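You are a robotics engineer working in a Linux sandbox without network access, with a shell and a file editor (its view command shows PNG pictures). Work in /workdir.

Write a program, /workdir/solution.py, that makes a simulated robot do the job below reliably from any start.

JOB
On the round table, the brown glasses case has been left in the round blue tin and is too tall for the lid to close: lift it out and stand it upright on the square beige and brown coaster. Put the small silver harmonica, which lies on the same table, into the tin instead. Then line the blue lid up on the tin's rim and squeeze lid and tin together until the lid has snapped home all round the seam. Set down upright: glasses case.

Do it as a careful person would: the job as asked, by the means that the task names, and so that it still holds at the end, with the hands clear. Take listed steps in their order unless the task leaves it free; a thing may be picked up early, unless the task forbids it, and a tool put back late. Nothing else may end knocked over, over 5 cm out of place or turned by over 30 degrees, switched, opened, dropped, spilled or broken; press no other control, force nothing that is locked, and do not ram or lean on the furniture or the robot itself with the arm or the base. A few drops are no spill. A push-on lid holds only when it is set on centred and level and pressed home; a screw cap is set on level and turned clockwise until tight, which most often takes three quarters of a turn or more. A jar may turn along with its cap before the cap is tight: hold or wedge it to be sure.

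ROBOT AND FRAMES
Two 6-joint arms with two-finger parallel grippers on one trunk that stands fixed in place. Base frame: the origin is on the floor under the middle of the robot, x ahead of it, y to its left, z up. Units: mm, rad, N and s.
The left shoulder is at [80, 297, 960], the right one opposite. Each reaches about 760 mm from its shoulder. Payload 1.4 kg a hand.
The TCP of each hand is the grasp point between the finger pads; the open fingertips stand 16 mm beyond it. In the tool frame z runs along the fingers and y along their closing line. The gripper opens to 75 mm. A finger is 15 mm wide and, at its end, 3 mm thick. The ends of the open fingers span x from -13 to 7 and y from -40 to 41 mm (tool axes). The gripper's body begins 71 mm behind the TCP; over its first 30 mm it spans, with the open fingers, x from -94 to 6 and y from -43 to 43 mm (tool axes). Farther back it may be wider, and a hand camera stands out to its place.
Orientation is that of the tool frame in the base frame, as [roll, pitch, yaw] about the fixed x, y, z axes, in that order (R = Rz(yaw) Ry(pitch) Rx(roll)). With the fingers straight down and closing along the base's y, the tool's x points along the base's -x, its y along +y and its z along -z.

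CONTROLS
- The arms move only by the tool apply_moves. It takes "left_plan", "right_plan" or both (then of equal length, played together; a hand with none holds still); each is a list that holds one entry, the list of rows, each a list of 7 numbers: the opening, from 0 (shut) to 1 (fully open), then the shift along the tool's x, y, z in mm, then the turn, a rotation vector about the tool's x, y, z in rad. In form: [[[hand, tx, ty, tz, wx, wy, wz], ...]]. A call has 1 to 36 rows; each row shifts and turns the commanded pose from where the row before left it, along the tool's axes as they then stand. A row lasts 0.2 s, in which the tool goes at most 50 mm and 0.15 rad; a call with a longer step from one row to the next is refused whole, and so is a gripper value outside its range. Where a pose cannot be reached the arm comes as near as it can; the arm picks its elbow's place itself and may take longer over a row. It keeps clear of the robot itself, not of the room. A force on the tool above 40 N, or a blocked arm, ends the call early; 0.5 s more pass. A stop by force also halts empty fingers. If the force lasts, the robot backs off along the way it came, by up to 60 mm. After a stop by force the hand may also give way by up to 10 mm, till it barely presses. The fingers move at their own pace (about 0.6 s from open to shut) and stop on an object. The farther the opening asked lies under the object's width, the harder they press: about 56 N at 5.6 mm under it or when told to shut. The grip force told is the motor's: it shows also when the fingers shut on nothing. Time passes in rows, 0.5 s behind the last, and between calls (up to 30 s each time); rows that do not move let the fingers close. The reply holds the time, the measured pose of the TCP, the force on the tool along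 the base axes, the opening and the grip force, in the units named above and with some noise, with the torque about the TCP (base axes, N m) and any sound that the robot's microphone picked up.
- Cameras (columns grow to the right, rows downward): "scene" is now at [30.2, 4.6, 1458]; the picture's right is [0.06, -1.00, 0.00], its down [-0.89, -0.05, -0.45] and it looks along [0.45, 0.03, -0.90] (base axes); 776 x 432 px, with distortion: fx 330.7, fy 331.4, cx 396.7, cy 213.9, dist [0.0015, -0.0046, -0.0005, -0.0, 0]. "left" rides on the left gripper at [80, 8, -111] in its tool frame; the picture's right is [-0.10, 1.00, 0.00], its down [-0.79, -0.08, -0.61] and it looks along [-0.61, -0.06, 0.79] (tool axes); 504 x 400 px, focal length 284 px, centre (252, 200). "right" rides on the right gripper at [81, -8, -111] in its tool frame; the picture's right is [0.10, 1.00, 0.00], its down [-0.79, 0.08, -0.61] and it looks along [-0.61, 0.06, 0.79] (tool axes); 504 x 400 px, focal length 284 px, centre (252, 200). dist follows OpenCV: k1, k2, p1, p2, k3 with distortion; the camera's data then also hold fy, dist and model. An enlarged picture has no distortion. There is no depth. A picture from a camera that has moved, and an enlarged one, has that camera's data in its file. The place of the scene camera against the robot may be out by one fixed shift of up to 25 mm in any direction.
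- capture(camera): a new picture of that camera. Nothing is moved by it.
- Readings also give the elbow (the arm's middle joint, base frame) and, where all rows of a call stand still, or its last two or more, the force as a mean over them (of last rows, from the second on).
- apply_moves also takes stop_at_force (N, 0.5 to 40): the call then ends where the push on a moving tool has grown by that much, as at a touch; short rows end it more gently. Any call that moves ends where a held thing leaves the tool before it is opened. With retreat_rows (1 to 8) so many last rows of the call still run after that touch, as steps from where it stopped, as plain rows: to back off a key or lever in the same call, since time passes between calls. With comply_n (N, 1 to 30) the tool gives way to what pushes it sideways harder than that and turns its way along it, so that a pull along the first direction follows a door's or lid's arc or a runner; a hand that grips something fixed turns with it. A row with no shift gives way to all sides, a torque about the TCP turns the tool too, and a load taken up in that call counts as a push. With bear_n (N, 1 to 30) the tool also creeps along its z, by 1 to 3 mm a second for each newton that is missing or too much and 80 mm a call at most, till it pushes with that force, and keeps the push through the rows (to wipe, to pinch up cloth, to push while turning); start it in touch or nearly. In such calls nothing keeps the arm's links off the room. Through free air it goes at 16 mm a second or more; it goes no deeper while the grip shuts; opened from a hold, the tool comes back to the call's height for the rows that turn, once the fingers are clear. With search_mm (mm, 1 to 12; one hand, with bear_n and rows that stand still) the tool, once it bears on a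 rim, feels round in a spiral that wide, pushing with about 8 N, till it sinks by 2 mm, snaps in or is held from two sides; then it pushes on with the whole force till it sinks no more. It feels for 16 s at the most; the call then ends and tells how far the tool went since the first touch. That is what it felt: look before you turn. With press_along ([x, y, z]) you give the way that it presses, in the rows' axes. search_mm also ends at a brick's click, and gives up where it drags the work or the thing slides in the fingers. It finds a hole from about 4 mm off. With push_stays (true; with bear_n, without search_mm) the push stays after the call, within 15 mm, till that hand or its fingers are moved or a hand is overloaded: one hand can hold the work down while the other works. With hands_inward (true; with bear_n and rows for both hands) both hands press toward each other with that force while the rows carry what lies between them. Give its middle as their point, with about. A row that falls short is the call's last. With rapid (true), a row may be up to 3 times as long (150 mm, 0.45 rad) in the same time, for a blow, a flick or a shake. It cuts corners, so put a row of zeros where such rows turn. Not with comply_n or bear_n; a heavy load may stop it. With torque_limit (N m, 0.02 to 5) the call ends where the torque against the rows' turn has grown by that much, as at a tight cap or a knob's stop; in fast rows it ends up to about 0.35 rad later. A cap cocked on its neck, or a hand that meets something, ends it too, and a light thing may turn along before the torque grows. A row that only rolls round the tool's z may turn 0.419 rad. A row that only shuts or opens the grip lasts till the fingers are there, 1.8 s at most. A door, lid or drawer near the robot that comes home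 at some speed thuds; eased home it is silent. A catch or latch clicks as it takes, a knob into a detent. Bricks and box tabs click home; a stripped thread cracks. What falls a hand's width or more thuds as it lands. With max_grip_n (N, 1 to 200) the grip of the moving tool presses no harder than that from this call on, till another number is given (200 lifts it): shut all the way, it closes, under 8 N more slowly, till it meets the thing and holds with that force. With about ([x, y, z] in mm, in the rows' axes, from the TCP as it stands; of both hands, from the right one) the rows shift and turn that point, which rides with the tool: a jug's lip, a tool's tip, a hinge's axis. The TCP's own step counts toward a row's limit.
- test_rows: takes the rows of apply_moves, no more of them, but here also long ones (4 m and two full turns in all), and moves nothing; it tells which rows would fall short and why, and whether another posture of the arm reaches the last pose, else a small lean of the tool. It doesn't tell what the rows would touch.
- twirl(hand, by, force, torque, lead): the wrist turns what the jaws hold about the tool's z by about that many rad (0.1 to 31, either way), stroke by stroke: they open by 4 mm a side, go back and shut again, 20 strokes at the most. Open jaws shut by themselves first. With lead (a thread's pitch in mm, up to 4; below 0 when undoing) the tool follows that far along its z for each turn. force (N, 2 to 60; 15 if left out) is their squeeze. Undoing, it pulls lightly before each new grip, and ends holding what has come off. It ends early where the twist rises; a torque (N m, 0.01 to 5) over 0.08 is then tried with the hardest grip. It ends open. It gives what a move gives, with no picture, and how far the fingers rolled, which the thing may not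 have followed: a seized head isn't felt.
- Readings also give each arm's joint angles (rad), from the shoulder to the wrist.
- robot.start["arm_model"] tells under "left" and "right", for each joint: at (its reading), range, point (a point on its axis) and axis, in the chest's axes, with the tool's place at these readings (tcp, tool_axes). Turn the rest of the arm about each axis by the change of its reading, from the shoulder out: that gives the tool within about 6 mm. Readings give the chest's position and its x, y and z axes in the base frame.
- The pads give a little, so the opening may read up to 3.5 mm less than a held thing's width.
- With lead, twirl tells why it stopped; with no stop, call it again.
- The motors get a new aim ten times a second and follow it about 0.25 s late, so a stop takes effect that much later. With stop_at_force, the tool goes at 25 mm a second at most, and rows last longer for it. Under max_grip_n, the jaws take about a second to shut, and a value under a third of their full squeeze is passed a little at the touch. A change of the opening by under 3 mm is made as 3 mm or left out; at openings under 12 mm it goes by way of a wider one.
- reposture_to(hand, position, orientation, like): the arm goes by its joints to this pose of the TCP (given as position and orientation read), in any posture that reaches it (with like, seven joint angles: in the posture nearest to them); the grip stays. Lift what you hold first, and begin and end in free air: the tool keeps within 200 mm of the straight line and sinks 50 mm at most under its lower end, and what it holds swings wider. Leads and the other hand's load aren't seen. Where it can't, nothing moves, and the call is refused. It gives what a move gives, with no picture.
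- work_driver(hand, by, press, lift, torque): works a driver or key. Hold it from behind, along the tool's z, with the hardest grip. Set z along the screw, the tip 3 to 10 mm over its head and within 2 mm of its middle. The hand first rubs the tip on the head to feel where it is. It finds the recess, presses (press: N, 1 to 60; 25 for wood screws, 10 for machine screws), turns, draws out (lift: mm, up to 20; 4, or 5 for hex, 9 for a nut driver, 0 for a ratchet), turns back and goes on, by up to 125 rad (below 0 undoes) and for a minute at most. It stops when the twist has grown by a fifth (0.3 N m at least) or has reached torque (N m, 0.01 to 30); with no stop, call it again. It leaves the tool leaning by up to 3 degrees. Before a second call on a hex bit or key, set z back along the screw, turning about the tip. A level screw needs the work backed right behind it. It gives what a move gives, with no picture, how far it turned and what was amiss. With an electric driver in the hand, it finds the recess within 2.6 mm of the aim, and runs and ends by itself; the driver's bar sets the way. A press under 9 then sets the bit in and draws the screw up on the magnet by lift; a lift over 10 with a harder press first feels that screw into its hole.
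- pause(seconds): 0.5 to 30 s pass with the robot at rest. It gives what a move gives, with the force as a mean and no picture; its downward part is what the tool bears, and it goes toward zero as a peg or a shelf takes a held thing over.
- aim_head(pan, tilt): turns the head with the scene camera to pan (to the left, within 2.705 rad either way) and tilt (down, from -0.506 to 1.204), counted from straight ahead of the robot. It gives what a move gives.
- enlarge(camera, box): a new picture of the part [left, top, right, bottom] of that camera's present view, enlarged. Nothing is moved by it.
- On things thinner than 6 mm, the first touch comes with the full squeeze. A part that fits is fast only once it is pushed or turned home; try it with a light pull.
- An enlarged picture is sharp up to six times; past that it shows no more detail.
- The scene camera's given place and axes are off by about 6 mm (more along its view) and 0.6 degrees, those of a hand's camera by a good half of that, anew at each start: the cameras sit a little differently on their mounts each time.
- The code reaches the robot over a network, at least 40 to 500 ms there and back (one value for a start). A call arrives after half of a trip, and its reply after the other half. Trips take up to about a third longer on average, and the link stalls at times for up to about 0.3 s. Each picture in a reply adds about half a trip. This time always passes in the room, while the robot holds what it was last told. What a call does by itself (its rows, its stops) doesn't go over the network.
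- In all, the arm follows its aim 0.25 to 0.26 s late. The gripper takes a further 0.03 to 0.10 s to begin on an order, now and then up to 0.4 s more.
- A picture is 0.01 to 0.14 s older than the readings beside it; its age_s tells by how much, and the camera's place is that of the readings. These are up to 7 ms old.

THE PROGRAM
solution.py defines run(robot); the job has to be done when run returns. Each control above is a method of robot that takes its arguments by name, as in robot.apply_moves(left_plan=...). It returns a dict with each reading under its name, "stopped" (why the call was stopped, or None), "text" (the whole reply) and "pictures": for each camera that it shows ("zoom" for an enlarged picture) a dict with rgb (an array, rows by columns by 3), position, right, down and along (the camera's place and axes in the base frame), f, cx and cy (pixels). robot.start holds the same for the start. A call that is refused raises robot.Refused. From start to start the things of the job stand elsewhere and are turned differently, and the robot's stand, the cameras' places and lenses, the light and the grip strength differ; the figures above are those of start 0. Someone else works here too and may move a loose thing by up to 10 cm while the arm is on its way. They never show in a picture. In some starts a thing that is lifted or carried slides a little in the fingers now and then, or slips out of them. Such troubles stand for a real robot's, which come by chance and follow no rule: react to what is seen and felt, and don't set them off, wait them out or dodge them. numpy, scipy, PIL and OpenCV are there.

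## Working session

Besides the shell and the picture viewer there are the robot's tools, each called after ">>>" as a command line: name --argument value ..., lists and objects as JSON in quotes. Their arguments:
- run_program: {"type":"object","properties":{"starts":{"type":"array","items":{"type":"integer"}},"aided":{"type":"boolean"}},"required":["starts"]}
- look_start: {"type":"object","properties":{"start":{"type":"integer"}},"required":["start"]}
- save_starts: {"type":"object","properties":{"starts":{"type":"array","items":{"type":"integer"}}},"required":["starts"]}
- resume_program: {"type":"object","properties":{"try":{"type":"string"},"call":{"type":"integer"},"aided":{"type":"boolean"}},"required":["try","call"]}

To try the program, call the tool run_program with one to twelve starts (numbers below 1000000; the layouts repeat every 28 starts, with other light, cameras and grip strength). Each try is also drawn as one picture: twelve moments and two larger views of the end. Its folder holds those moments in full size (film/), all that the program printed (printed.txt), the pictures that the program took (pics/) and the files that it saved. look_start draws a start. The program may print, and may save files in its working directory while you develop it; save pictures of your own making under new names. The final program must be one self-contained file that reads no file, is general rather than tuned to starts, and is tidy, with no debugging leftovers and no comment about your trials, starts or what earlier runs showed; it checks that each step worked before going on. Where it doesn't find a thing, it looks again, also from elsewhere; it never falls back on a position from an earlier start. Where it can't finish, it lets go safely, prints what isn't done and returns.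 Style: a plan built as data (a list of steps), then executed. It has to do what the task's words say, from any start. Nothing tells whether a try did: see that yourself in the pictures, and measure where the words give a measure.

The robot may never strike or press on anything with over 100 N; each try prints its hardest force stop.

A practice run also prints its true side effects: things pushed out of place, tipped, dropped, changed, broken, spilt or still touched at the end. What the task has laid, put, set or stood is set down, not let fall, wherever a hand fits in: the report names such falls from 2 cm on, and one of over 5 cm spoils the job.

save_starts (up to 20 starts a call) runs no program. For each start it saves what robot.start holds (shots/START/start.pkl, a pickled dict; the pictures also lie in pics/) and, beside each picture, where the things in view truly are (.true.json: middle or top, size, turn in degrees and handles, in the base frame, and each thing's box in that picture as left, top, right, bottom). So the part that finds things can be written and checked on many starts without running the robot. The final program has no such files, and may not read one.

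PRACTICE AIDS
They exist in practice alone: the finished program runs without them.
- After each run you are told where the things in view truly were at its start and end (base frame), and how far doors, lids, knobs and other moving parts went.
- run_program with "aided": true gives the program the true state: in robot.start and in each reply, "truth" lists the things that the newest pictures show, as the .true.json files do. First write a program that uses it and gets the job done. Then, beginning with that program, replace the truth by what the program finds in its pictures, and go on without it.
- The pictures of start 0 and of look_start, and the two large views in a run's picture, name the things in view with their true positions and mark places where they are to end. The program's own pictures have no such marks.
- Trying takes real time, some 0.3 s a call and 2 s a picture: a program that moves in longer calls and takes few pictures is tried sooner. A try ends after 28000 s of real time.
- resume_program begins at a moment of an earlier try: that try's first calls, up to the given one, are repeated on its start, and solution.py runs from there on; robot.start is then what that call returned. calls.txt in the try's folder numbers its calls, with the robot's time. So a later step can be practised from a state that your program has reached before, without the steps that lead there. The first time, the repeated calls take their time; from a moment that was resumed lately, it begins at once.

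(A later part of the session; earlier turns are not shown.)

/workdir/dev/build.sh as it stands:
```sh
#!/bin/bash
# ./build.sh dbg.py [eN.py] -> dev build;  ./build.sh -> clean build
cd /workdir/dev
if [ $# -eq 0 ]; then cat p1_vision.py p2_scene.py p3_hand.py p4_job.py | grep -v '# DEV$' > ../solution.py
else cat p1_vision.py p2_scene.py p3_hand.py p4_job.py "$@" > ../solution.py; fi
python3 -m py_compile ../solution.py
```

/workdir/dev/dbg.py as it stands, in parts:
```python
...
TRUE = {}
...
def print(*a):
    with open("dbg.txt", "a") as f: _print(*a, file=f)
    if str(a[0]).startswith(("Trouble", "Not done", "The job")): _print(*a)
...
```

```bash
cd /workdir/runs; cat 012_start0/dbg.txt 2>/dev/null | head -80; ls 012_start0 | head -70; cat 012_start0/printed.txt | head -80
```

```text
calls.txt
film
film.png
log.pkl
o01.png
o02.png
o03.png
o04.png
o05.png
o06.png
o07.png
o08.png
o09.png
o10.png
o11.png
o12.png
o13.png
o14.png
o15.png
o16.png
o17.png
o18.png
o19.png
o20.png
o21.png
o22.png
o23.png
o24.png
o25.png
o26.png
o27.png
o28.png
o29.png
o30.png
o31.png
o32.png
o33.png
o34.png
o35.png
o36.png
o37.png
o38.png
o39.png
o40.png
o41.png
pics
printed.txt
solution.py
state100.pkl
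state12.pkl
state136.pkl
state51.pkl
state75.pkl
SURVEY#1 tin [484.2 233.8 670.5] lid [ -38.  -210.2    0. ] -0 coa [ 136.  -108.5    0. ] 1 cas [1.5 1.  4. ] 92 har [ 149.4 -275.4    0. ] 11 missing []
   TRUE tin [480. 230. 660.] lid [ -40. -210.    0.] 90/0 coa [ 135. -110.    0.] 90/0 cas [0. 0. 4.] 90/0 har [ 147. -276.    0.] -169/0
    calibrated True [-1.  -0.7  3.2 -0.2  0.   0.2]
 look#2 l [431.1 173.  917.8 -20.2  -7.9   1.3] err [ 9.5 -0.4  9.2  1.7 -3.1 -0.1] tab45/47 coa31/31 cas37/44 har16/16 tin54/63 lid60/60
    calibrated True [-6.2  4.2  7.3 -0.  -0.  -0.1]
 look#3 r [382.8 -49.3 915.3  38.  -10.3   0.9] err [ 13.8 -10.9  11.3  -3.9   4.3  -1.3] tab38/40 coa40/40 cas7/7 tin33/33 lid61/61
Next: bring the harmonica within reach of the hand at the tin
PICK harmonica right cost 114 gap 58.0 [618.7 -44.5 689.6  11.1  40.    0. ] off [-15.1   0.   19.1] goal [ -0.  -58.   17.5] 0 strain [475.4   0.2]
 look#4 r [616.  -52.9 717.6  11.7  38.2   1.1] err [ 8.3 -8.8 -2.1 -2.5  5.3  0.2] coa19/19 tab12/13 lid2/2 har30/36
 look#5 r [621.4 -42.1 718.   11.5  39.7   0.4] err [ 8.5 -9.1 -2.9 -2.4  5.5  0.4] coa19/19 tab12/12 lid1/1 har30/36
 look#6 r [616.8 -45.6 689.5  11.5  39.4  -0.1] err [ 8.6 -9.5 -3.2 -2.2  5.5  0.8] coa18/19 tab8/11 lid4/4 har26/36
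    gripped gap 27.5 grip change [-1.7  0.   1.5  0.  -0.4  0. ]
 look#7 r [437.7 -38.8 754.5  -0.6  39.3  -1.3] err [ 14.8 -15.1  -2.   -3.5   5.7  -0.3] coa40/40 tab14/15 tin15/16 lid24/24
 look#8 r [431.1 -34.1 751.8  -0.1  39.7  -0.1] err [ 16.1 -15.5  -2.6  -3.5   5.8  -0. ] coa39/40 tab14/16 tin18/20 lid24/24
 look#9 r [427.1 -32.1 724.    0.3  39.9  -0.1] err [ 13.4 -15.8  -1.4  -3.8   5.8   0.2] coa28/36 tab16/17 tin14/19 lid20/26
 look#10 r [427.6 -33.4 721.    0.2  39.6  -0. ] err [ 11.9 -14.7  -0.4  -3.8   5.7   0.4] coa28/36 tab16/17 tin12/19 lid20/27
 look#11 r [429.8 -32.3 723.1   0.1  39.4  -0.1] err [ 11.  -14.   -0.   -3.9   5.7   0.5] coa28/37 tab15/17 tin13/18 lid20/25
SURVEY#12 tin [484.2 233.8 670.5] lid [ -38.  -210.2    0. ] -0 coa [ 136.  -108.5    0. ] 1 cas [1.5 1.  4. ] 91 har [ -35.6 -272.2   17. ] 2 missing []
   TRUE tin [480. 230. 660.] lid [ -40. -210.    0.] 90/0 coa [ 135. -110.    0.] 90/0 cas [0. 0. 4.] 90/0 har [ -31. -270.   16.] -179/4
Next: stand the glasses case on the coaster
PICK case left cost 52 gap 74.0 [485.6 238.8 733.3 -88.6  30.    0. ] off [ 4.  -0.  58.9] goal [0. 0. 5.] 180 strain [392.5   1.5]
 look#13 l [485.1 244.6 813.3 -88.9  30.2  -1.3] err [ 3.3  3.7 11.5  2.3 -2.2 -0.2] tab14/22 coa12/13 cas33/36 har17/36 tin45/46 lid18/27
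 look#14 l [484.6 236.8 734.9 -88.7  30.   -0.1] err [ 3.5  3.7 12.   2.  -2.1 -0.2] cas30/42 tin28/33
    gripped gap 43.5 grip change [ 3.4  0.  -0.5 -0.   0.  -0. ]
 look#15 l [620.  122.5 868.    0.1  31.1  -0.8] err [ 3.5  2.  16.8  1.1 -2.3  0.2] coa9/9 tab9/13
 look#16 l [620.4 123.1 782.4   0.9  30.5  -0.3] err [ 3.3 -0.1 14.7  1.1 -2.8  0.8] coa12/12 tab6/10 tin6/6
 look#17 l [619.5 125.6 749.7   0.3  29.7  -0.1] err [ 3.7  0.1 15.4  1.1 -2.6  1. ] coa17/19 tab7/9 tin9/9
SURVEY#18 tin [484.1 233.8 670.5] lid [ -38.  -210.2    0. ] -0 coa [ 136.1 -108.5    0. ] 1 cas [ 140.5 -108.1    5. ] 176 har [ -27.8 -271.9   17. ] 2 missing []
   TRUE tin [480. 230. 660.] lid [ -40. -210.    0.] 90/0 coa [ 135. -110.    0.] 90/0 cas [ 138. -109.    5.] 179/0 har [ -31. -270.   16.] -179/4
Next: lay the harmonica in the tin
PICK harmonica left cost 21 gap 58.0 [453.6 -38.2 707.5   1.7  20.    0. ] off [-2.7  0.  20.1] goal [-18.   0.   4.] 0 strain [465.8   0.7]
 look#19 l [459.4 -33.4 757.9   0.8  21.9  -0.6] err [ 5.6  0.6 13.3  0.4 -3.6  0.8] tab20/21 coa20/21 cas22/27 har35/36 tin5/5 lid30/33
 look#20 l [451.2 -37.9 737.9   1.4  20.    0.3] err [ 5.7  0.5 13.   0.4 -3.7  0.7] tab18/20 coa16/18 cas20/28 har35/36 tin4/4 lid28/32
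 look#21 l [454.6 -39.8 708.9   2.   19.8  -0. ] err [ 4.8 -0.6 13.3  0.4 -3.6  0.4] tab15/20 coa16/17 cas17/25 har32/36 lid23/28
    gripped gap 27.5 grip change [ 1.3  0.   1.2  0.  -0.2  0. ]
 look#22 l [461.9 233.5 814.1   0.5  18.8   0.2] err [ 3.3  2.  15.   1.5 -2.7  0.7] tab11/14 coa3/3 cas11/14 tin39/41 lid13/13
 look#23 l [465.7 233.1 740.4   0.1  19.9   0.1] err [ 3.6  1.2 15.8  1.5 -2.7  0.8] cas2/2 tab10/12 tin51/53 lid4/4
 look#24 l [464.2 234.  711.4   0.2  19.8   0.1] err [ 3.8  1.2 15.9  1.6 -2.7  0.9] cas2/2 tab2/2 tin30/34 lid1/1
SURVEY#25 tin [484.1 233.8 670.5] lid [ -37.9 -210.2    0. ] -0 coa [ 136.1 -108.5    0. ] 1 cas [ 140.3 -108.3    5. ] 176 har [-19.5  -2.1   4. ] 2 missing []
   TRUE tin [480. 230. 660.] lid [ -40. -210.    0.] 90/0 coa [ 135. -110.    0.] 90/0 cas [ 138. -109.    5.] 179/0 har [-15.   0.   4.] 180/0
Next: line the lid up and press it home
PICK lid left cost 6 gap 50.0 [445.8  24.2 708.9 -60.    5.   -0. ] off [-0.3  0.6 38.5] goal [ 0.  0. 72.] 45 strain [473.2   0.4]
 look#26 l [449.8  28.2 751.6 -60.2   6.2   0.9] err [ 6.5  1.1 11.2  0.6 -3.6  0.4] coa10/10 tab12/14 lid41/41
 look#27 l [445.2  24.6 734.6 -60.9   4.7   0.1] err [ 6.9  1.1 11.1  0.7 -3.6  0.4] coa2/3 tab14/14 lid41/41
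 look#28 l [446.2  23.4 708.3 -60.    4.5  -0.2] err [ 6.3  0.4 11.   0.9 -3.6  0.4] tab12/14 lid39/39
    gripped gap 20.1 grip change [ 1.9  0.  -1.3  0.  -0.2 -0. ]
 look#29 l [464.9 233.9 844.1 -15.   11.8  -0. ] err [ 1.9  0.6 15.2  1.3 -3.8  0.5] tin48/48 lid79/88
    LID off [-17.6   0.  136.7] axis [-6.   1.5] TRUE (array([-17.,   1., 134.]), 6, [480.0, 230.0])
 look#31 l [469.8 238.6 827.1 -14.6  12.3  -0.6] err [ 1.9  1.9 15.5  1.1 -3.7  0.5] tin42/42 lid78/85
    LID off [-12.7   3.6 119.8] axis [-6.6  1.7] TRUE (array([-12.,   4., 117.]), 6, [480.0, 230.0])
 look#33 l [471.9 238.1 814.  -15.   12.3  -0.3] err [ 2.1  3.1 16.   1.3 -3.6  0.5] tin25/25 lid72/77
    LID off [-10.7   3.2 106.6] axis [-6.6  1.5] TRUE (array([ -9.,   4., 103.]), 7, [480.0, 230.0])
 look#35 l [473.1 237.9 797.  -15.1  12.6  -0.7] err [ 1.9  1.9 15.7  1.2 -3.5  0.4] tin25/25 lid60/68
    LID off [-9.3  3.3 89.8] axis [-6.5  2.1] TRUE (array([-8.,  4., 87.]), 7, [480.0, 230.0])
 look#37 l [480.2 234.4 793.2 -15.6  12.   -0.6] err [ 1.7  2.8 15.6  1.2 -3.6  0.5] tin25/25 lid60/66
    LID off [-2.6  0.2 85.9] axis [-5.9  2.1] TRUE (array([-1.,  1., 83.]), 6, [480.0, 230.0])
 look#39 l [484.  232.7 782.7 -14.7   5.2   0. ] err [ 1.5  2.1 14.8  1.3 -3.8  0.4] tin25/25 lid62/69
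    LID off [-1.3 -0.9 75.2] axis [ 0.2 -0.2] TRUE (array([ 1.,  0., 72.]), 1, [480.0, 230.0])
  c128 t204 l p [482.8 229.9 763.8] F [-4.1  1.6 12.4] gap 46.2 0.0  ['heard: snap']
SURVEY#41 tin [484.6 233.8 670.5] har [0. 0. 4.] -0 lid [-0.4 -0.1 72. ] 45 coa [ 135.5 -108.5   -0. ] 0 cas [ 139.8 -108.     5. ] 176 missing []
   TRUE tin [480. 230. 660.] lid [ 0.  0. 71.] 135/0 coa [ 135. -110.    0.] 90/0 cas [ 138. -109.    5.] 179/0 har [-15.   0.   4.] 180/0
The job is done.
```

```bash
cd /workdir/dev; cat > sm.py <<'E'
import sys,glob,re
for d in sorted(glob.glob(f"/workdir/runs/{int(sys.argv[1]):03d}_start*"), key=lambda s:int(s.split('start')[1])):
    if len(sys.argv)>2 and d.split('start')[1] not in sys.argv[2:]: continue
    try: L=open(d+"/dbg.txt").read().split("\n")
    except: print(d,"no dbg"); continue
    calls=open(d+"/calls.txt").read().strip().split("\n")
    print("==",d.split('/')[-1],"calls",len(calls))
    last=None
    for i,l in enumerate(L):
        if l.startswith("PICK"): print("  ",l[:l.index(" off")])
        elif l.startswith(("Trouble","Not done","The job")): print("  ",l)
        elif l.startswith("  c"): print("  ",l[:150])
        elif l.startswith("   TRUE"): last=l
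        elif l.startswith("    LID") and not any(x.startswith("    LID") for x in L[i+1:i+3]): print(l[:130])
    if last: print(last)
E
./build.sh dbg.py; echo ok
```

```text
ok
```

>>> run_program --starts '[2,3,4,5,6,7]' --aided true

```text
start 2: the program ran to its end; ended at 298 s after 202 calls; force stops 1, the hardest at 41 N; side effects: coaster was pushed out of place; biscuit tin was pushed out of place; picture: runs/013_start2/film.png
truly, at the start (base frame, mm): glasses case middle [380.0, 280.0, 709.0], turned 90.0 degrees; coaster middle [515.0, 170.0, 662.0], turned 90.0 degrees; harmonica middle [595.0, 17.0, 670.0], turned 73.0 degrees; biscuit tin top [380.0, 280.0, 664.0], turned 90.0 degrees; biscuit tin middle [380.0, 280.0, 702.0], turned 90.0 degrees; controller piano seventh b key middle [360.0, 578.0, 758.0], slid to -0.0 (shut 0.0, open 10.0); controller piano seventh a key middle [335.0, 576.0, 758.0], slid to -0.0 (shut 0.0, open 10.0); controller piano seventh g key middle [310.0, 574.0, 758.0], slid to -0.0 (shut 0.0, open 10.0); controller piano eighth c key middle [380.0, 589.0, 758.0], slid to -0.0 (shut 0.0, open 10.0); controller piano seventh f key middle [284.0, 571.0, 758.0], slid to -0.0 (shut 0.0, open 10.0); controller piano seventh e key middle [265.0, 571.0, 758.0], slid to -0.0 (shut 0.0, open 10.0); controller piano seventh a sharp key middle [346.0, 612.0, 770.0], slid to -0.0 (shut 0.0, open 10.0); controller piano seventh g sharp key middle [319.0, 610.0, 770.0], slid to -0.0 (shut 0.0, open 10.0); lid middle [340.0, 70.0, 677.0], turned 90.0 degrees; stand magnifier middle [570.0, 310.0, 733.0], turned 82.0 degrees; controller piano sixth b key middle [195.0, 564.0, 758.0], slid to -0.0 (shut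 0.0, open 10.0)
truly, at the end (base frame, mm): glasses case middle [381.0, 276.0, 709.0], turned 90.0 degrees; coaster middle [544.0, 94.0, 662.0], turned 89.0 degrees; harmonica middle [323.0, 132.0, 688.0], turned 19.0 degrees; biscuit tin top [431.0, 253.0, 664.0], turned 88.0 degrees; biscuit tin middle [431.0, 253.0, 702.0], turned 88.0 degrees; mixer gain knob middle [425.0, -413.0, 896.0], turned to 108.0 degrees (shut 0.0, open 270.0); mixer spare plug middle [470.0, -407.0, 945.0], turned 60.0 degrees; mixer mic plug middle [455.0, -432.0, 945.0], turned 60.0 degrees; controller piano seventh d key middle [240.0, 569.0, 758.0], slid to -0.0 (shut 0.0, open 10.0); controller piano seventh e key middle [265.0, 571.0, 758.0], slid to -0.0 (shut 0.0, open 10.0); controller piano seventh c key middle [214.0, 567.0, 758.0], slid to -0.0 (shut 0.0, open 10.0); controller piano seventh f key middle [284.0, 571.0, 758.0], slid to -0.0 (shut 0.0, open 10.0); controller piano sixth b key middle [195.0, 564.0, 758.0], slid to -0.0 (shut 0.0, open 10.0); controller piano seventh g key middle [310.0, 574.0, 758.0], slid to -0.0 (shut 0.0, open 10.0); controller piano seventh d sharp key middle [251.0, 604.0, 770.0], slid to -0.0 (shut 0.0, open 10.0); controller piano sixth a key middle [170.0, 562.0, 758.0], slid to -0.0 (shut 0.0, open 10.0)
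truly, parts that move: controller piano seventh b key slides from 0 (shut) to 10 (open) mm: -0 at the start, -0 to -0 on the way, -0 at the end; controller piano seventh a key slides from 0 (shut) to 10 (open) mm: -0 at the start, -0 to -0 on the way, -0 at the end; controller piano seventh g key slides from 0 (shut) to 10 (open) mm: -0 at the start, -0 to -0 on the way, -0 at the end; controller piano eighth c key slides from 0 (shut) to 10 (open) mm: -0 at the start, -0 to -0 on the way, -0 at the end; controller piano seventh f key slides from 0 (shut) to 10 (open) mm: -0 at the start, -0 to -0 on the way, -0 at the end; controller piano seventh e key slides from 0 (shut) to 10 (open) mm: -0 at the start, -0 to -0 on the way, -0 at the end; controller piano seventh a sharp key slides from 0 (shut) to 10 (open) mm: -0 at the start, -0 to -0 on the way, -0 at the end; controller piano seventh g sharp key slides from 0 (shut) to 10 (open) mm: -0 at the start, -0 to -0 on the way, -0 at the end
Trouble: the harmonica is not where it was
Trouble: the case slipped out of the fingers
Trouble: the left arm was stopped (stopped in row 6 (left hand): the force on the tool passed its limit at 41 N (the readings are from after the stop); the commanded pose is now the measured one)
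Trouble: the case is not where it was
Trouble: the case is not where it was
Trouble: the case is not where it was
Trouble: the case is not where it was
Trouble: the case is not where it was
Trouble: the case is not where it was
Trouble: the case is not where it was
Trouble: the case is not where it was
Trouble: the case is not where it was
Trouble: the case is not where it was
Not done: stand the glasses case on the coaster; lay the harmonica in the tin; line the lid up and press it home

start 3: the program ran to its end; ended at 200 s after 133 calls; force stops 0; side effects: none; picture: runs/013_start3/film.png
truly, at the start (base frame, mm): glasses case middle [430.0, 230.0, 709.0], turned 90.0 degrees; coaster middle [565.0, 120.0, 662.0], turned 90.0 degrees; harmonica middle [573.0, -48.0, 670.0], turned -151.0 degrees; biscuit tin top [430.0, 230.0, 664.0], turned 90.0 degrees; biscuit tin middle [430.0, 230.0, 702.0], turned 90.0 degrees; lid middle [390.0, 20.0, 677.0], turned 90.0 degrees; controller piano seventh d key middle [290.0, 519.0, 758.0], slid to -0.0 (shut 0.0, open 10.0); controller piano seventh e key middle [315.0, 521.0, 758.0], slid to -0.0 (shut 0.0, open 10.0); controller piano seventh f key middle [335.0, 521.0, 758.0], slid to -0.0 (shut 0.0, open 10.0); controller piano seventh c key middle [264.0, 517.0, 758.0], slid to -0.0 (shut 0.0, open 10.0); controller piano sixth b key middle [245.0, 514.0, 758.0], slid to -0.0 (shut 0.0, open 10.0); controller piano seventh g key middle [360.0, 524.0, 758.0], slid to -0.0 (shut 0.0, open 10.0); controller piano sixth a key middle [220.0, 512.0, 758.0], slid to -0.0 (shut 0.0, open 10.0); controller piano seventh a key middle [385.0, 526.0, 758.0], slid to -0.0 (shut 0.0, open 10.0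); controller piano sixth g key middle [195.0, 509.0, 758.0], slid to -0.0 (shut 0.0, open 10.0); controller piano seventh b key middle [410.0, 528.0, 758.0], slid to -0.0 (shut 0.0, open 10.0)
truly, at the end (base frame, mm): glasses case middle [566.0, 122.0, 710.0], turned 179.0 degrees; coaster middle [565.0, 120.0, 662.0], turned 90.0 degrees; biscuit tin middle [430.0, 230.0, 702.0], turned 90.0 degrees; controller piano sixth b key middle [245.0, 514.0, 758.0], slid to -0.0 (shut 0.0, open 10.0); controller piano sixth a key middle [220.0, 512.0, 758.0], slid to -0.0 (shut 0.0, open 10.0); controller piano seventh c key middle [264.0, 517.0, 758.0], slid to -0.0 (shut 0.0, open 10.0); controller piano sixth a sharp key middle [231.0, 548.0, 770.0], slid to -0.0 (shut 0.0, open 10.0); controller piano sixth g key middle [195.0, 509.0, 758.0], slid to -0.0 (shut 0.0, open 10.0); controller piano sixth g sharp key middle [205.0, 545.0, 770.0], slid to -0.0 (shut 0.0, open 10.0); controller piano seventh d key middle [290.0, 519.0, 758.0], slid to -0.0 (shut 0.0, open 10.0); controller piano seventh c sharp key middle [273.0, 551.0, 770.0], slid to -0.0 (shut 0.0, open 10.0); controller piano sixth f key middle [170.0, 507.0, 758.0], slid to -0.0 (shut 0.0, open 10.0); controller piano sixth f sharp key middle [178.0, 543.0, 770.0], slid to -0.0 (shut 0.0, open 10.0); controller piano seventh d sharp key middle [301.0, 554.0, 770.0], slid to -0.0 (shut 0.0, open 10.0); controller piano seventh e key middle [315.0, 521.0, 758.0], slid to -0.0 (shut 0.0, open 10.0); controller piano seventh f key middle [335.0, 521.0, 758.0], slid to -0.0 (shut 0.0, open 10.0)
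truly, parts that move: controller piano seventh d key slides from 0 (shut) to 10 (open) mm: -0 at the start, -0 to -0 on the way, -0 at the end; controller piano seventh e key slides from 0 (shut) to 10 (open) mm: -0 at the start, -0 to -0 on the way, -0 at the end; controller piano seventh f key slides from 0 (shut) to 10 (open) mm: -0 at the start, -0 to -0 on the way, -0 at the end; controller piano seventh c key slides from 0 (shut) to 10 (open) mm: -0 at the start, -0 to -0 on the way, -0 at the end; controller piano sixth b key slides from 0 (shut) to 10 (open) mm: -0 at the start, -0 to -0 on the way, -0 at the end; controller piano seventh g key slides from 0 (shut) to 10 (open) mm: -0 at the start, -0 to -0 on the way, -0 at the end; controller piano sixth a key slides from 0 (shut) to 10 (open) mm: -0 at the start, -0 to -0 on the way, -0 at the end; controller piano seventh a key slides from 0 (shut) to 10 (open) mm: -0 at the start, -0 to -0 on the way, -0 at the end
The job is done.

start 4: the program ran to its end; ended at 220 s after 135 calls; force stops 0; side effects: none; picture: runs/013_start4/film.png
truly, at the start (base frame, mm): glasses case middle [430.0, 230.0, 709.0], turned 90.0 degrees; coaster middle [565.0, 120.0, 662.0], turned 90.0 degrees; harmonica middle [596.0, -44.0, 670.0], turned -2.0 degrees; biscuit tin top [430.0, 230.0, 664.0], turned 90.0 degrees; biscuit tin middle [430.0, 230.0, 702.0], turned 90.0 degrees; controller piano seventh g key middle [360.0, 524.0, 758.0], slid to -0.0 (shut 0.0, open 10.0); controller piano seventh a key middle [385.0, 526.0, 758.0], slid to -0.0 (shut 0.0, open 10.0); controller piano seventh f key middle [335.0, 521.0, 758.0], slid to -0.0 (shut 0.0, open 10.0); controller piano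 seventh b key middle [410.0, 528.0, 758.0], slid to -0.0 (shut 0.0, open 10.0); controller piano seventh e key middle [315.0, 521.0, 758.0], slid to -0.0 (shut 0.0, open 10.0); controller piano seventh d key middle [290.0, 519.0, 758.0], slid to -0.0 (shut 0.0, open 10.0); controller piano eighth c key middle [430.0, 539.0, 758.0], slid to -0.0 (shut 0.0, open 10.0); lid middle [390.0, 20.0, 677.0], turned 90.0 degrees; controller piano seventh c key middle [264.0, 517.0, 758.0], slid to -0.0 (shut 0.0, open 10.0); controller piano seventh g sharp key middle [369.0, 560.0, 770.0], slid to -0.0 (shut 0.0, open 10.0); controller piano seventh f sharp key middle [343.0, 558.0, 770.0], slid to -0.0 (shut 0.0, open 10.0)
truly, at the end (base frame, mm): glasses case middle [567.0, 121.0, 710.0], turned -180.0 degrees; coaster middle [565.0, 120.0, 662.0], turned 90.0 degrees; biscuit tin middle [430.0, 230.0, 702.0], turned 90.0 degrees; controller piano sixth b key middle [245.0, 514.0, 758.0], slid to -0.0 (shut 0.0, open 10.0); controller piano sixth a key middle [220.0, 512.0, 758.0], slid to -0.0 (shut 0.0, open 10.0); controller piano seventh c key middle [264.0, 517.0, 758.0], slid to -0.0 (shut 0.0, open 10.0); controller piano sixth a sharp key middle [231.0, 548.0, 770.0], slid to -0.0 (shut 0.0, open 10.0); controller piano sixth g key middle [195.0, 509.0, 758.0], slid to -0.0 (shut 0.0, open 10.0); controller piano sixth g sharp key middle [205.0, 545.0, 770.0], slid to -0.0 (shut 0.0, open 10.0); controller piano seventh c sharp key middle [273.0, 551.0, 770.0], slid to -0.0 (shut 0.0, open 10.0); controller piano seventh d key middle [290.0, 519.0, 758.0], slid to -0.0 (shut 0.0, open 10.0); controller piano sixth f sharp key middle [178.0, 543.0, 770.0], slid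 to -0.0 (shut 0.0, open 10.0); controller piano sixth f key middle [170.0, 507.0, 758.0], slid to -0.0 (shut 0.0, open 10.0); controller piano seventh d sharp key middle [301.0, 554.0, 770.0], slid to -0.0 (shut 0.0, open 10.0); controller piano seventh e key middle [315.0, 521.0, 758.0], slid to -0.0 (shut 0.0, open 10.0); controller piano seventh f key middle [335.0, 521.0, 758.0], slid to -0.0 (shut 0.0, open 10.0)
truly, parts that move: controller piano seventh g key slides from 0 (shut) to 10 (open) mm: -0 at the start, -0 to -0 on the way, -0 at the end; controller piano seventh a key slides from 0 (shut) to 10 (open) mm: -0 at the start, -0 to -0 on the way, -0 at the end; controller piano seventh f key slides from 0 (shut) to 10 (open) mm: -0 at the start, -0 to -0 on the way, -0 at the end; controller piano seventh b key slides from 0 (shut) to 10 (open) mm: -0 at the start, -0 to -0 on the way, -0 at the end; controller piano seventh e key slides from 0 (shut) to 10 (open) mm: -0 at the start, -0 to -0 on the way, -0 at the end; controller piano seventh d key slides from 0 (shut) to 10 (open) mm: -0 at the start, -0 to -0 on the way, -0 at the end; controller piano eighth c key slides from 0 (shut) to 10 (open) mm: -0 at the start, -0 to -0 on the way, -0 at the end; controller piano seventh c key slides from 0 (shut) to 10 (open) mm: -0 at the start, -0 to -0 on the way, -0 at the end
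The job is done.

start 5: the program ran to its end; ended at 281 s after 160 calls; force stops 0; side effects: none; picture: runs/013_start5/film.png
truly, at the start (base frame, mm): glasses case middle [480.0, 280.0, 709.0], turned 90.0 degrees; coaster middle [615.0, 170.0, 662.0], turned 90.0 degrees; harmonica middle [677.0, 17.0, 670.0], turned 60.0 degrees; biscuit tin top [480.0, 280.0, 664.0], turned 90.0 degrees; biscuit tin middle [480.0, 280.0, 702.0], turned 90.0 degrees; lid middle [440.0, 70.0, 677.0], turned 90.0 degrees; controller piano seventh d key middle [340.0, 569.0, 758.0], slid to -0.0 (shut 0.0, open 10.0); controller piano seventh c key middle [314.0, 567.0, 758.0], slid to -0.0 (shut 0.0, open 10.0); controller piano sixth b key middle [295.0, 564.0, 758.0], slid to -0.0 (shut 0.0, open 10.0); controller piano seventh e key middle [365.0, 571.0, 758.0], slid to -0.0 (shut 0.0, open 10.0); controller piano seventh f key middle [384.0, 571.0, 758.0], slid to -0.0 (shut 0.0, open 10.0); controller piano sixth a key middle [270.0, 562.0, 758.0], slid to -0.0 (shut 0.0, open 10.0); controller piano seventh g key middle [410.0, 574.0, 758.0], slid to -0.0 (shut 0.0, open 10.0); controller piano sixth g key middle [245.0, 559.0, 758.0], slid to -0.0 (shut 0.0, open 10.0); controller piano seventh a key middle [435.0, 576.0, 758.0], slid to -0.0 (shut 0.0, open 10.0); controller piano sixth f key middle [220.0, 557.0, 758.0], slid to -0.0 (shut 0.0, open 10.0)
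truly, at the end (base frame, mm): glasses case middle [618.0, 169.0, 710.0], turned 178.0 degrees; coaster middle [615.0, 170.0, 662.0], turned 90.0 degrees; biscuit tin middle [480.0, 280.0, 702.0], turned 90.0 degrees; controller piano sixth g key middle [245.0, 559.0, 758.0], slid to -0.0 (shut 0.0, open 10.0); controller piano sixth f key middle [220.0, 557.0, 758.0], slid to -0.0 (shut 0.0, open 10.0); controller piano sixth a key middle [270.0, 562.0, 758.0], slid to -0.0 (shut 0.0, open 10.0); controller piano sixth e key middle [201.0, 557.0, 758.0], slid to -0.0 (shut 0.0, open 10.0); controller piano sixth b key middle [295.0, 564.0, 758.0], slid to -0.0 (shut 0.0, open 10.0); controller piano sixth d key middle [175.0, 555.0, 758.0], slid to -0.0 (shut 0.0, open 10.0); controller piano sixth f sharp key middle [228.0, 593.0, 770.0], slid to -0.0 (shut 0.0, open 10.0); controller piano sixth g sharp key middle [255.0, 595.0, 770.0], slid to -0.0 (shut 0.0, open 10.0); controller piano seventh c key middle [314.0, 567.0, 758.0], slid to -0.0 (shut 0.0, open 10.0); controller piano sixth d sharp key middle [186.0, 589.0, 770.0], slid to -0.0 (shut 0.0, open 10.0); controller piano sixth a sharp key middle [281.0, 598.0, 770.0], slid to -0.0 (shut 0.0, open 10.0); controller piano seventh d key middle [340.0, 569.0, 758.0], slid to -0.0 (shut 0.0, open 10.0); controller piano seventh c sharp key middle [323.0, 602.0, 770.0], slid to -0.0 (shut 0.0, open 10.0)
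truly, parts that move: controller piano seventh d key slides from 0 (shut) to 10 (open) mm: -0 at the start, -0 to -0 on the way, -0 at the end; controller piano seventh c key slides from 0 (shut) to 10 (open) mm: -0 at the start, -0 to -0 on the way, -0 at the end; controller piano sixth b key slides from 0 (shut) to 10 (open) mm: -0 at the start, -0 to -0 on the way, -0 at the end; controller piano seventh e key slides from 0 (shut) to 10 (open) mm: -0 at the start, -0 to -0 on the way, -0 at the end; controller piano seventh f key slides from 0 (shut) to 10 (open) mm: -0 at the start, -0 to -0 on the way, -0 at the end; controller piano sixth a key slides from 0 (shut) to 10 (open) mm: -0 at the start, -0 to -0 on the way, -0 at the end; controller piano seventh g key slides from 0 (shut) to 10 (open) mm: -0 at the start, -0 to -0 on the way, -0 at the end; controller piano sixth g key slides from 0 (shut) to 10 (open) mm: -0 at the start, -0 to -0 on the way, -0 at the end
Trouble: the harmonica is not where it was
The job is done.

start 6: the program ran to its end; ended at 245 s after 149 calls; force stops 0; side effects: none; picture: runs/013_start6/film.png
truly, at the start (base frame, mm): glasses case middle [430.0, 230.0, 709.0], turned 90.0 degrees; coaster middle [565.0, 120.0, 662.0], turned 90.0 degrees; harmonica middle [571.0, 3.0, 670.0], turned -95.0 degrees; biscuit tin top [430.0, 230.0, 664.0], turned 90.0 degrees; biscuit tin middle [430.0, 230.0, 702.0], turned 90.0 degrees; lid middle [390.0, 20.0, 677.0], turned 90.0 degrees; controller piano sixth b key middle [245.0, 514.0, 758.0], slid to -0.0 (shut 0.0, open 10.0); controller piano seventh c key middle [264.0, 517.0, 758.0], slid to -0.0 (shut 0.0, open 10.0); controller piano seventh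 d key middle [290.0, 519.0, 758.0], slid to -0.0 (shut 0.0, open 10.0); controller piano sixth a key middle [220.0, 512.0, 758.0], slid to -0.0 (shut 0.0, open 10.0); controller piano seventh e key middle [315.0, 521.0, 758.0], slid to -0.0 (shut 0.0, open 10.0); controller piano seventh f key middle [335.0, 521.0, 758.0], slid to -0.0 (shut 0.0, open 10.0); controller piano sixth g key middle [195.0, 509.0, 758.0], slid to -0.0 (shut 0.0, open 10.0); controller piano seventh g key middle [360.0, 524.0, 758.0], slid to -0.0 (shut 0.0, open 10.0); controller piano seventh a key middle [385.0, 526.0, 758.0], slid to -0.0 (shut 0.0, open 10.0); controller piano seventh c sharp key middle [273.0, 551.0, 770.0], slid to -0.0 (shut 0.0, open 10.0)
truly, at the end (base frame, mm): glasses case middle [564.0, 120.0, 710.0], turned -180.0 degrees; coaster middle [565.0, 120.0, 662.0], turned 90.0 degrees; biscuit tin middle [430.0, 230.0, 702.0], turned 90.0 degrees; controller piano sixth b key middle [245.0, 514.0, 758.0], slid to -0.0 (shut 0.0, open 10.0); controller piano sixth a key middle [220.0, 512.0, 758.0], slid to -0.0 (shut 0.0, open 10.0); controller piano seventh c key middle [264.0, 517.0, 758.0], slid to -0.0 (shut 0.0, open 10.0); controller piano sixth a sharp key middle [231.0, 548.0, 770.0], slid to -0.0 (shut 0.0, open 10.0); controller piano sixth g key middle [195.0, 509.0, 758.0], slid to -0.0 (shut 0.0, open 10.0); controller piano seventh d key middle [290.0, 519.0, 758.0], slid to -0.0 (shut 0.0, open 10.0); controller piano sixth g sharp key middle [205.0, 545.0, 770.0], slid to -0.0 (shut 0.0, open 10.0); controller piano seventh c sharp key middle [273.0, 551.0, 770.0], slid to -0.0 (shut 0.0, open 10.0); controller piano sixth f key middle [170.0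, 507.0, 758.0], slid to -0.0 (shut 0.0, open 10.0); controller piano sixth f sharp key middle [178.0, 543.0, 770.0], slid to -0.0 (shut 0.0, open 10.0); controller piano seventh e key middle [315.0, 521.0, 758.0], slid to -0.0 (shut 0.0, open 10.0); controller piano seventh d sharp key middle [301.0, 554.0, 770.0], slid to -0.0 (shut 0.0, open 10.0); controller piano seventh f key middle [335.0, 521.0, 758.0], slid to -0.0 (shut 0.0, open 10.0)
truly, parts that move: controller piano sixth b key slides from 0 (shut) to 10 (open) mm: -0 at the start, -0 to -0 on the way, -0 at the end; controller piano seventh c key slides from 0 (shut) to 10 (open) mm: -0 at the start, -0 to -0 on the way, -0 at the end; controller piano seventh d key slides from 0 (shut) to 10 (open) mm: -0 at the start, -0 to -0 on the way, -0 at the end; controller piano sixth a key slides from 0 (shut) to 10 (open) mm: -0 at the start, -0 to -0 on the way, -0 at the end; controller piano seventh e key slides from 0 (shut) to 10 (open) mm: -0 at the start, -0 to -0 on the way, -0 at the end; controller piano seventh f key slides from 0 (shut) to 10 (open) mm: -0 at the start, -0 to -0 on the way, -0 at the end; controller piano sixth g key slides from 0 (shut) to 10 (open) mm: -0 at the start, -0 to -0 on the way, -0 at the end; controller piano seventh g key slides from 0 (shut) to 10 (open) mm: -0 at the start, -0 to -0 on the way, -0 at the end
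Trouble: the case is not where it was
The job is done.

start 7: the program ran to its end; ended at 207 s after 133 calls; force stops 0; side effects: none; picture: runs/013_start7/film.png
truly, at the start (base frame, mm): glasses case middle [430.0, 230.0, 709.0], turned 90.0 degrees; coaster middle [565.0, 120.0, 662.0], turned 90.0 degrees; harmonica middle [595.0, -17.0, 670.0], turned 178.0 degrees; biscuit tin top [430.0, 230.0, 664.0], turned 90.0 degrees; biscuit tin middle [430.0, 230.0, 702.0], turned 90.0 degrees; lid middle [390.0, 20.0, 677.0], turned 90.0 degrees; controller piano seventh d key middle [290.0, 519.0, 758.0], slid to -0.0 (shut 0.0, open 10.0); controller piano seventh e key middle [315.0, 521.0, 758.0], slid to -0.0 (shut 0.0, open 10.0); controller piano seventh f key middle [335.0, 521.0, 758.0], slid to -0.0 (shut 0.0, open 10.0); controller piano seventh c key middle [264.0, 517.0, 758.0], slid to -0.0 (shut 0.0, open 10.0); controller piano sixth b key middle [245.0, 514.0, 758.0], slid to -0.0 (shut 0.0, open 10.0); controller piano seventh g key middle [360.0, 524.0, 758.0], slid to -0.0 (shut 0.0, open 10.0); controller piano sixth a key middle [220.0, 512.0, 758.0], slid to -0.0 (shut 0.0, open 10.0); controller piano seventh a key middle [385.0, 526.0, 758.0], slid to -0.0 (shut 0.0, open 10.0); controller piano sixth g key middle [195.0, 509.0, 758.0], slid to -0.0 (shut 0.0, open 10.0); controller piano seventh b key middle [410.0, 528.0, 758.0], slid to -0.0 (shut 0.0, open 10.0)
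truly, at the end (base frame, mm): glasses case middle [567.0, 119.0, 710.0], turned -180.0 degrees; coaster middle [565.0, 120.0, 662.0], turned 90.0 degrees; biscuit tin middle [430.0, 230.0, 702.0], turned 90.0 degrees; controller piano sixth b key middle [245.0, 514.0, 758.0], slid to -0.0 (shut 0.0, open 10.0); controller piano sixth a key middle [220.0, 512.0, 758.0], slid to -0.0 (shut 0.0, open 10.0); controller piano seventh c key middle [264.0, 517.0, 758.0], slid to -0.0 (shut 0.0, open 10.0); controller piano sixth a sharp key middle [231.0, 548.0, 770.0], slid to -0.0 (shut 0.0, open 10.0); controller piano sixth g key middle [195.0, 509.0, 758.0], slid to -0.0 (shut 0.0, open 10.0); controller piano seventh d key middle [290.0, 519.0, 758.0], slid to -0.0 (shut 0.0, open 10.0); controller piano sixth g sharp key middle [205.0, 545.0, 770.0], slid to -0.0 (shut 0.0, open 10.0); controller piano seventh c sharp key middle [273.0, 551.0, 770.0], slid to -0.0 (shut 0.0, open 10.0); controller piano sixth f key middle [170.0, 507.0, 758.0], slid to -0.0 (shut 0.0, open 10.0); controller piano sixth f sharp key middle [178.0, 543.0, 770.0], slid to -0.0 (shut 0.0, open 10.0); controller piano seventh d sharp key middle [301.0, 554.0, 770.0], slid to -0.0 (shut 0.0, open 10.0); controller piano seventh e key middle [315.0, 521.0, 758.0], slid to -0.0 (shut 0.0, open 10.0); controller piano seventh f key middle [335.0, 521.0, 758.0], slid to -0.0 (shut 0.0, open 10.0)
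truly, parts that move: controller piano seventh d key slides from 0 (shut) to 10 (open) mm: -0 at the start, -0 to -0 on the way, -0 at the end; controller piano seventh e key slides from 0 (shut) to 10 (open) mm: -0 at the start, -0 to -0 on the way, -0 at the end; controller piano seventh f key slides from 0 (shut) to 10 (open) mm: -0 at the start, -0 to -0 on the way, -0 at the end; controller piano seventh c key slides from 0 (shut) to 10 (open) mm: -0 at the start, -0 to -0 on the way, -0 at the end; controller piano sixth b key slides from 0 (shut) to 10 (open) mm: -0 at the start, -0 to -0 on the way, -0 at the end; controller piano seventh g key slides from 0 (shut) to 10 (open) mm: -0 at the start, -0 to -0 on the way, -0 at the end; controller piano sixth a key slides from 0 (shut) to 10 (open) mm: -0 at the start, -0 to -0 on the way, -0 at the end; controller piano seventh a key slides from 0 (shut) to 10 (open) mm: -0 at the start, -0 to -0 on the way, -0 at the end
The job is done.
```

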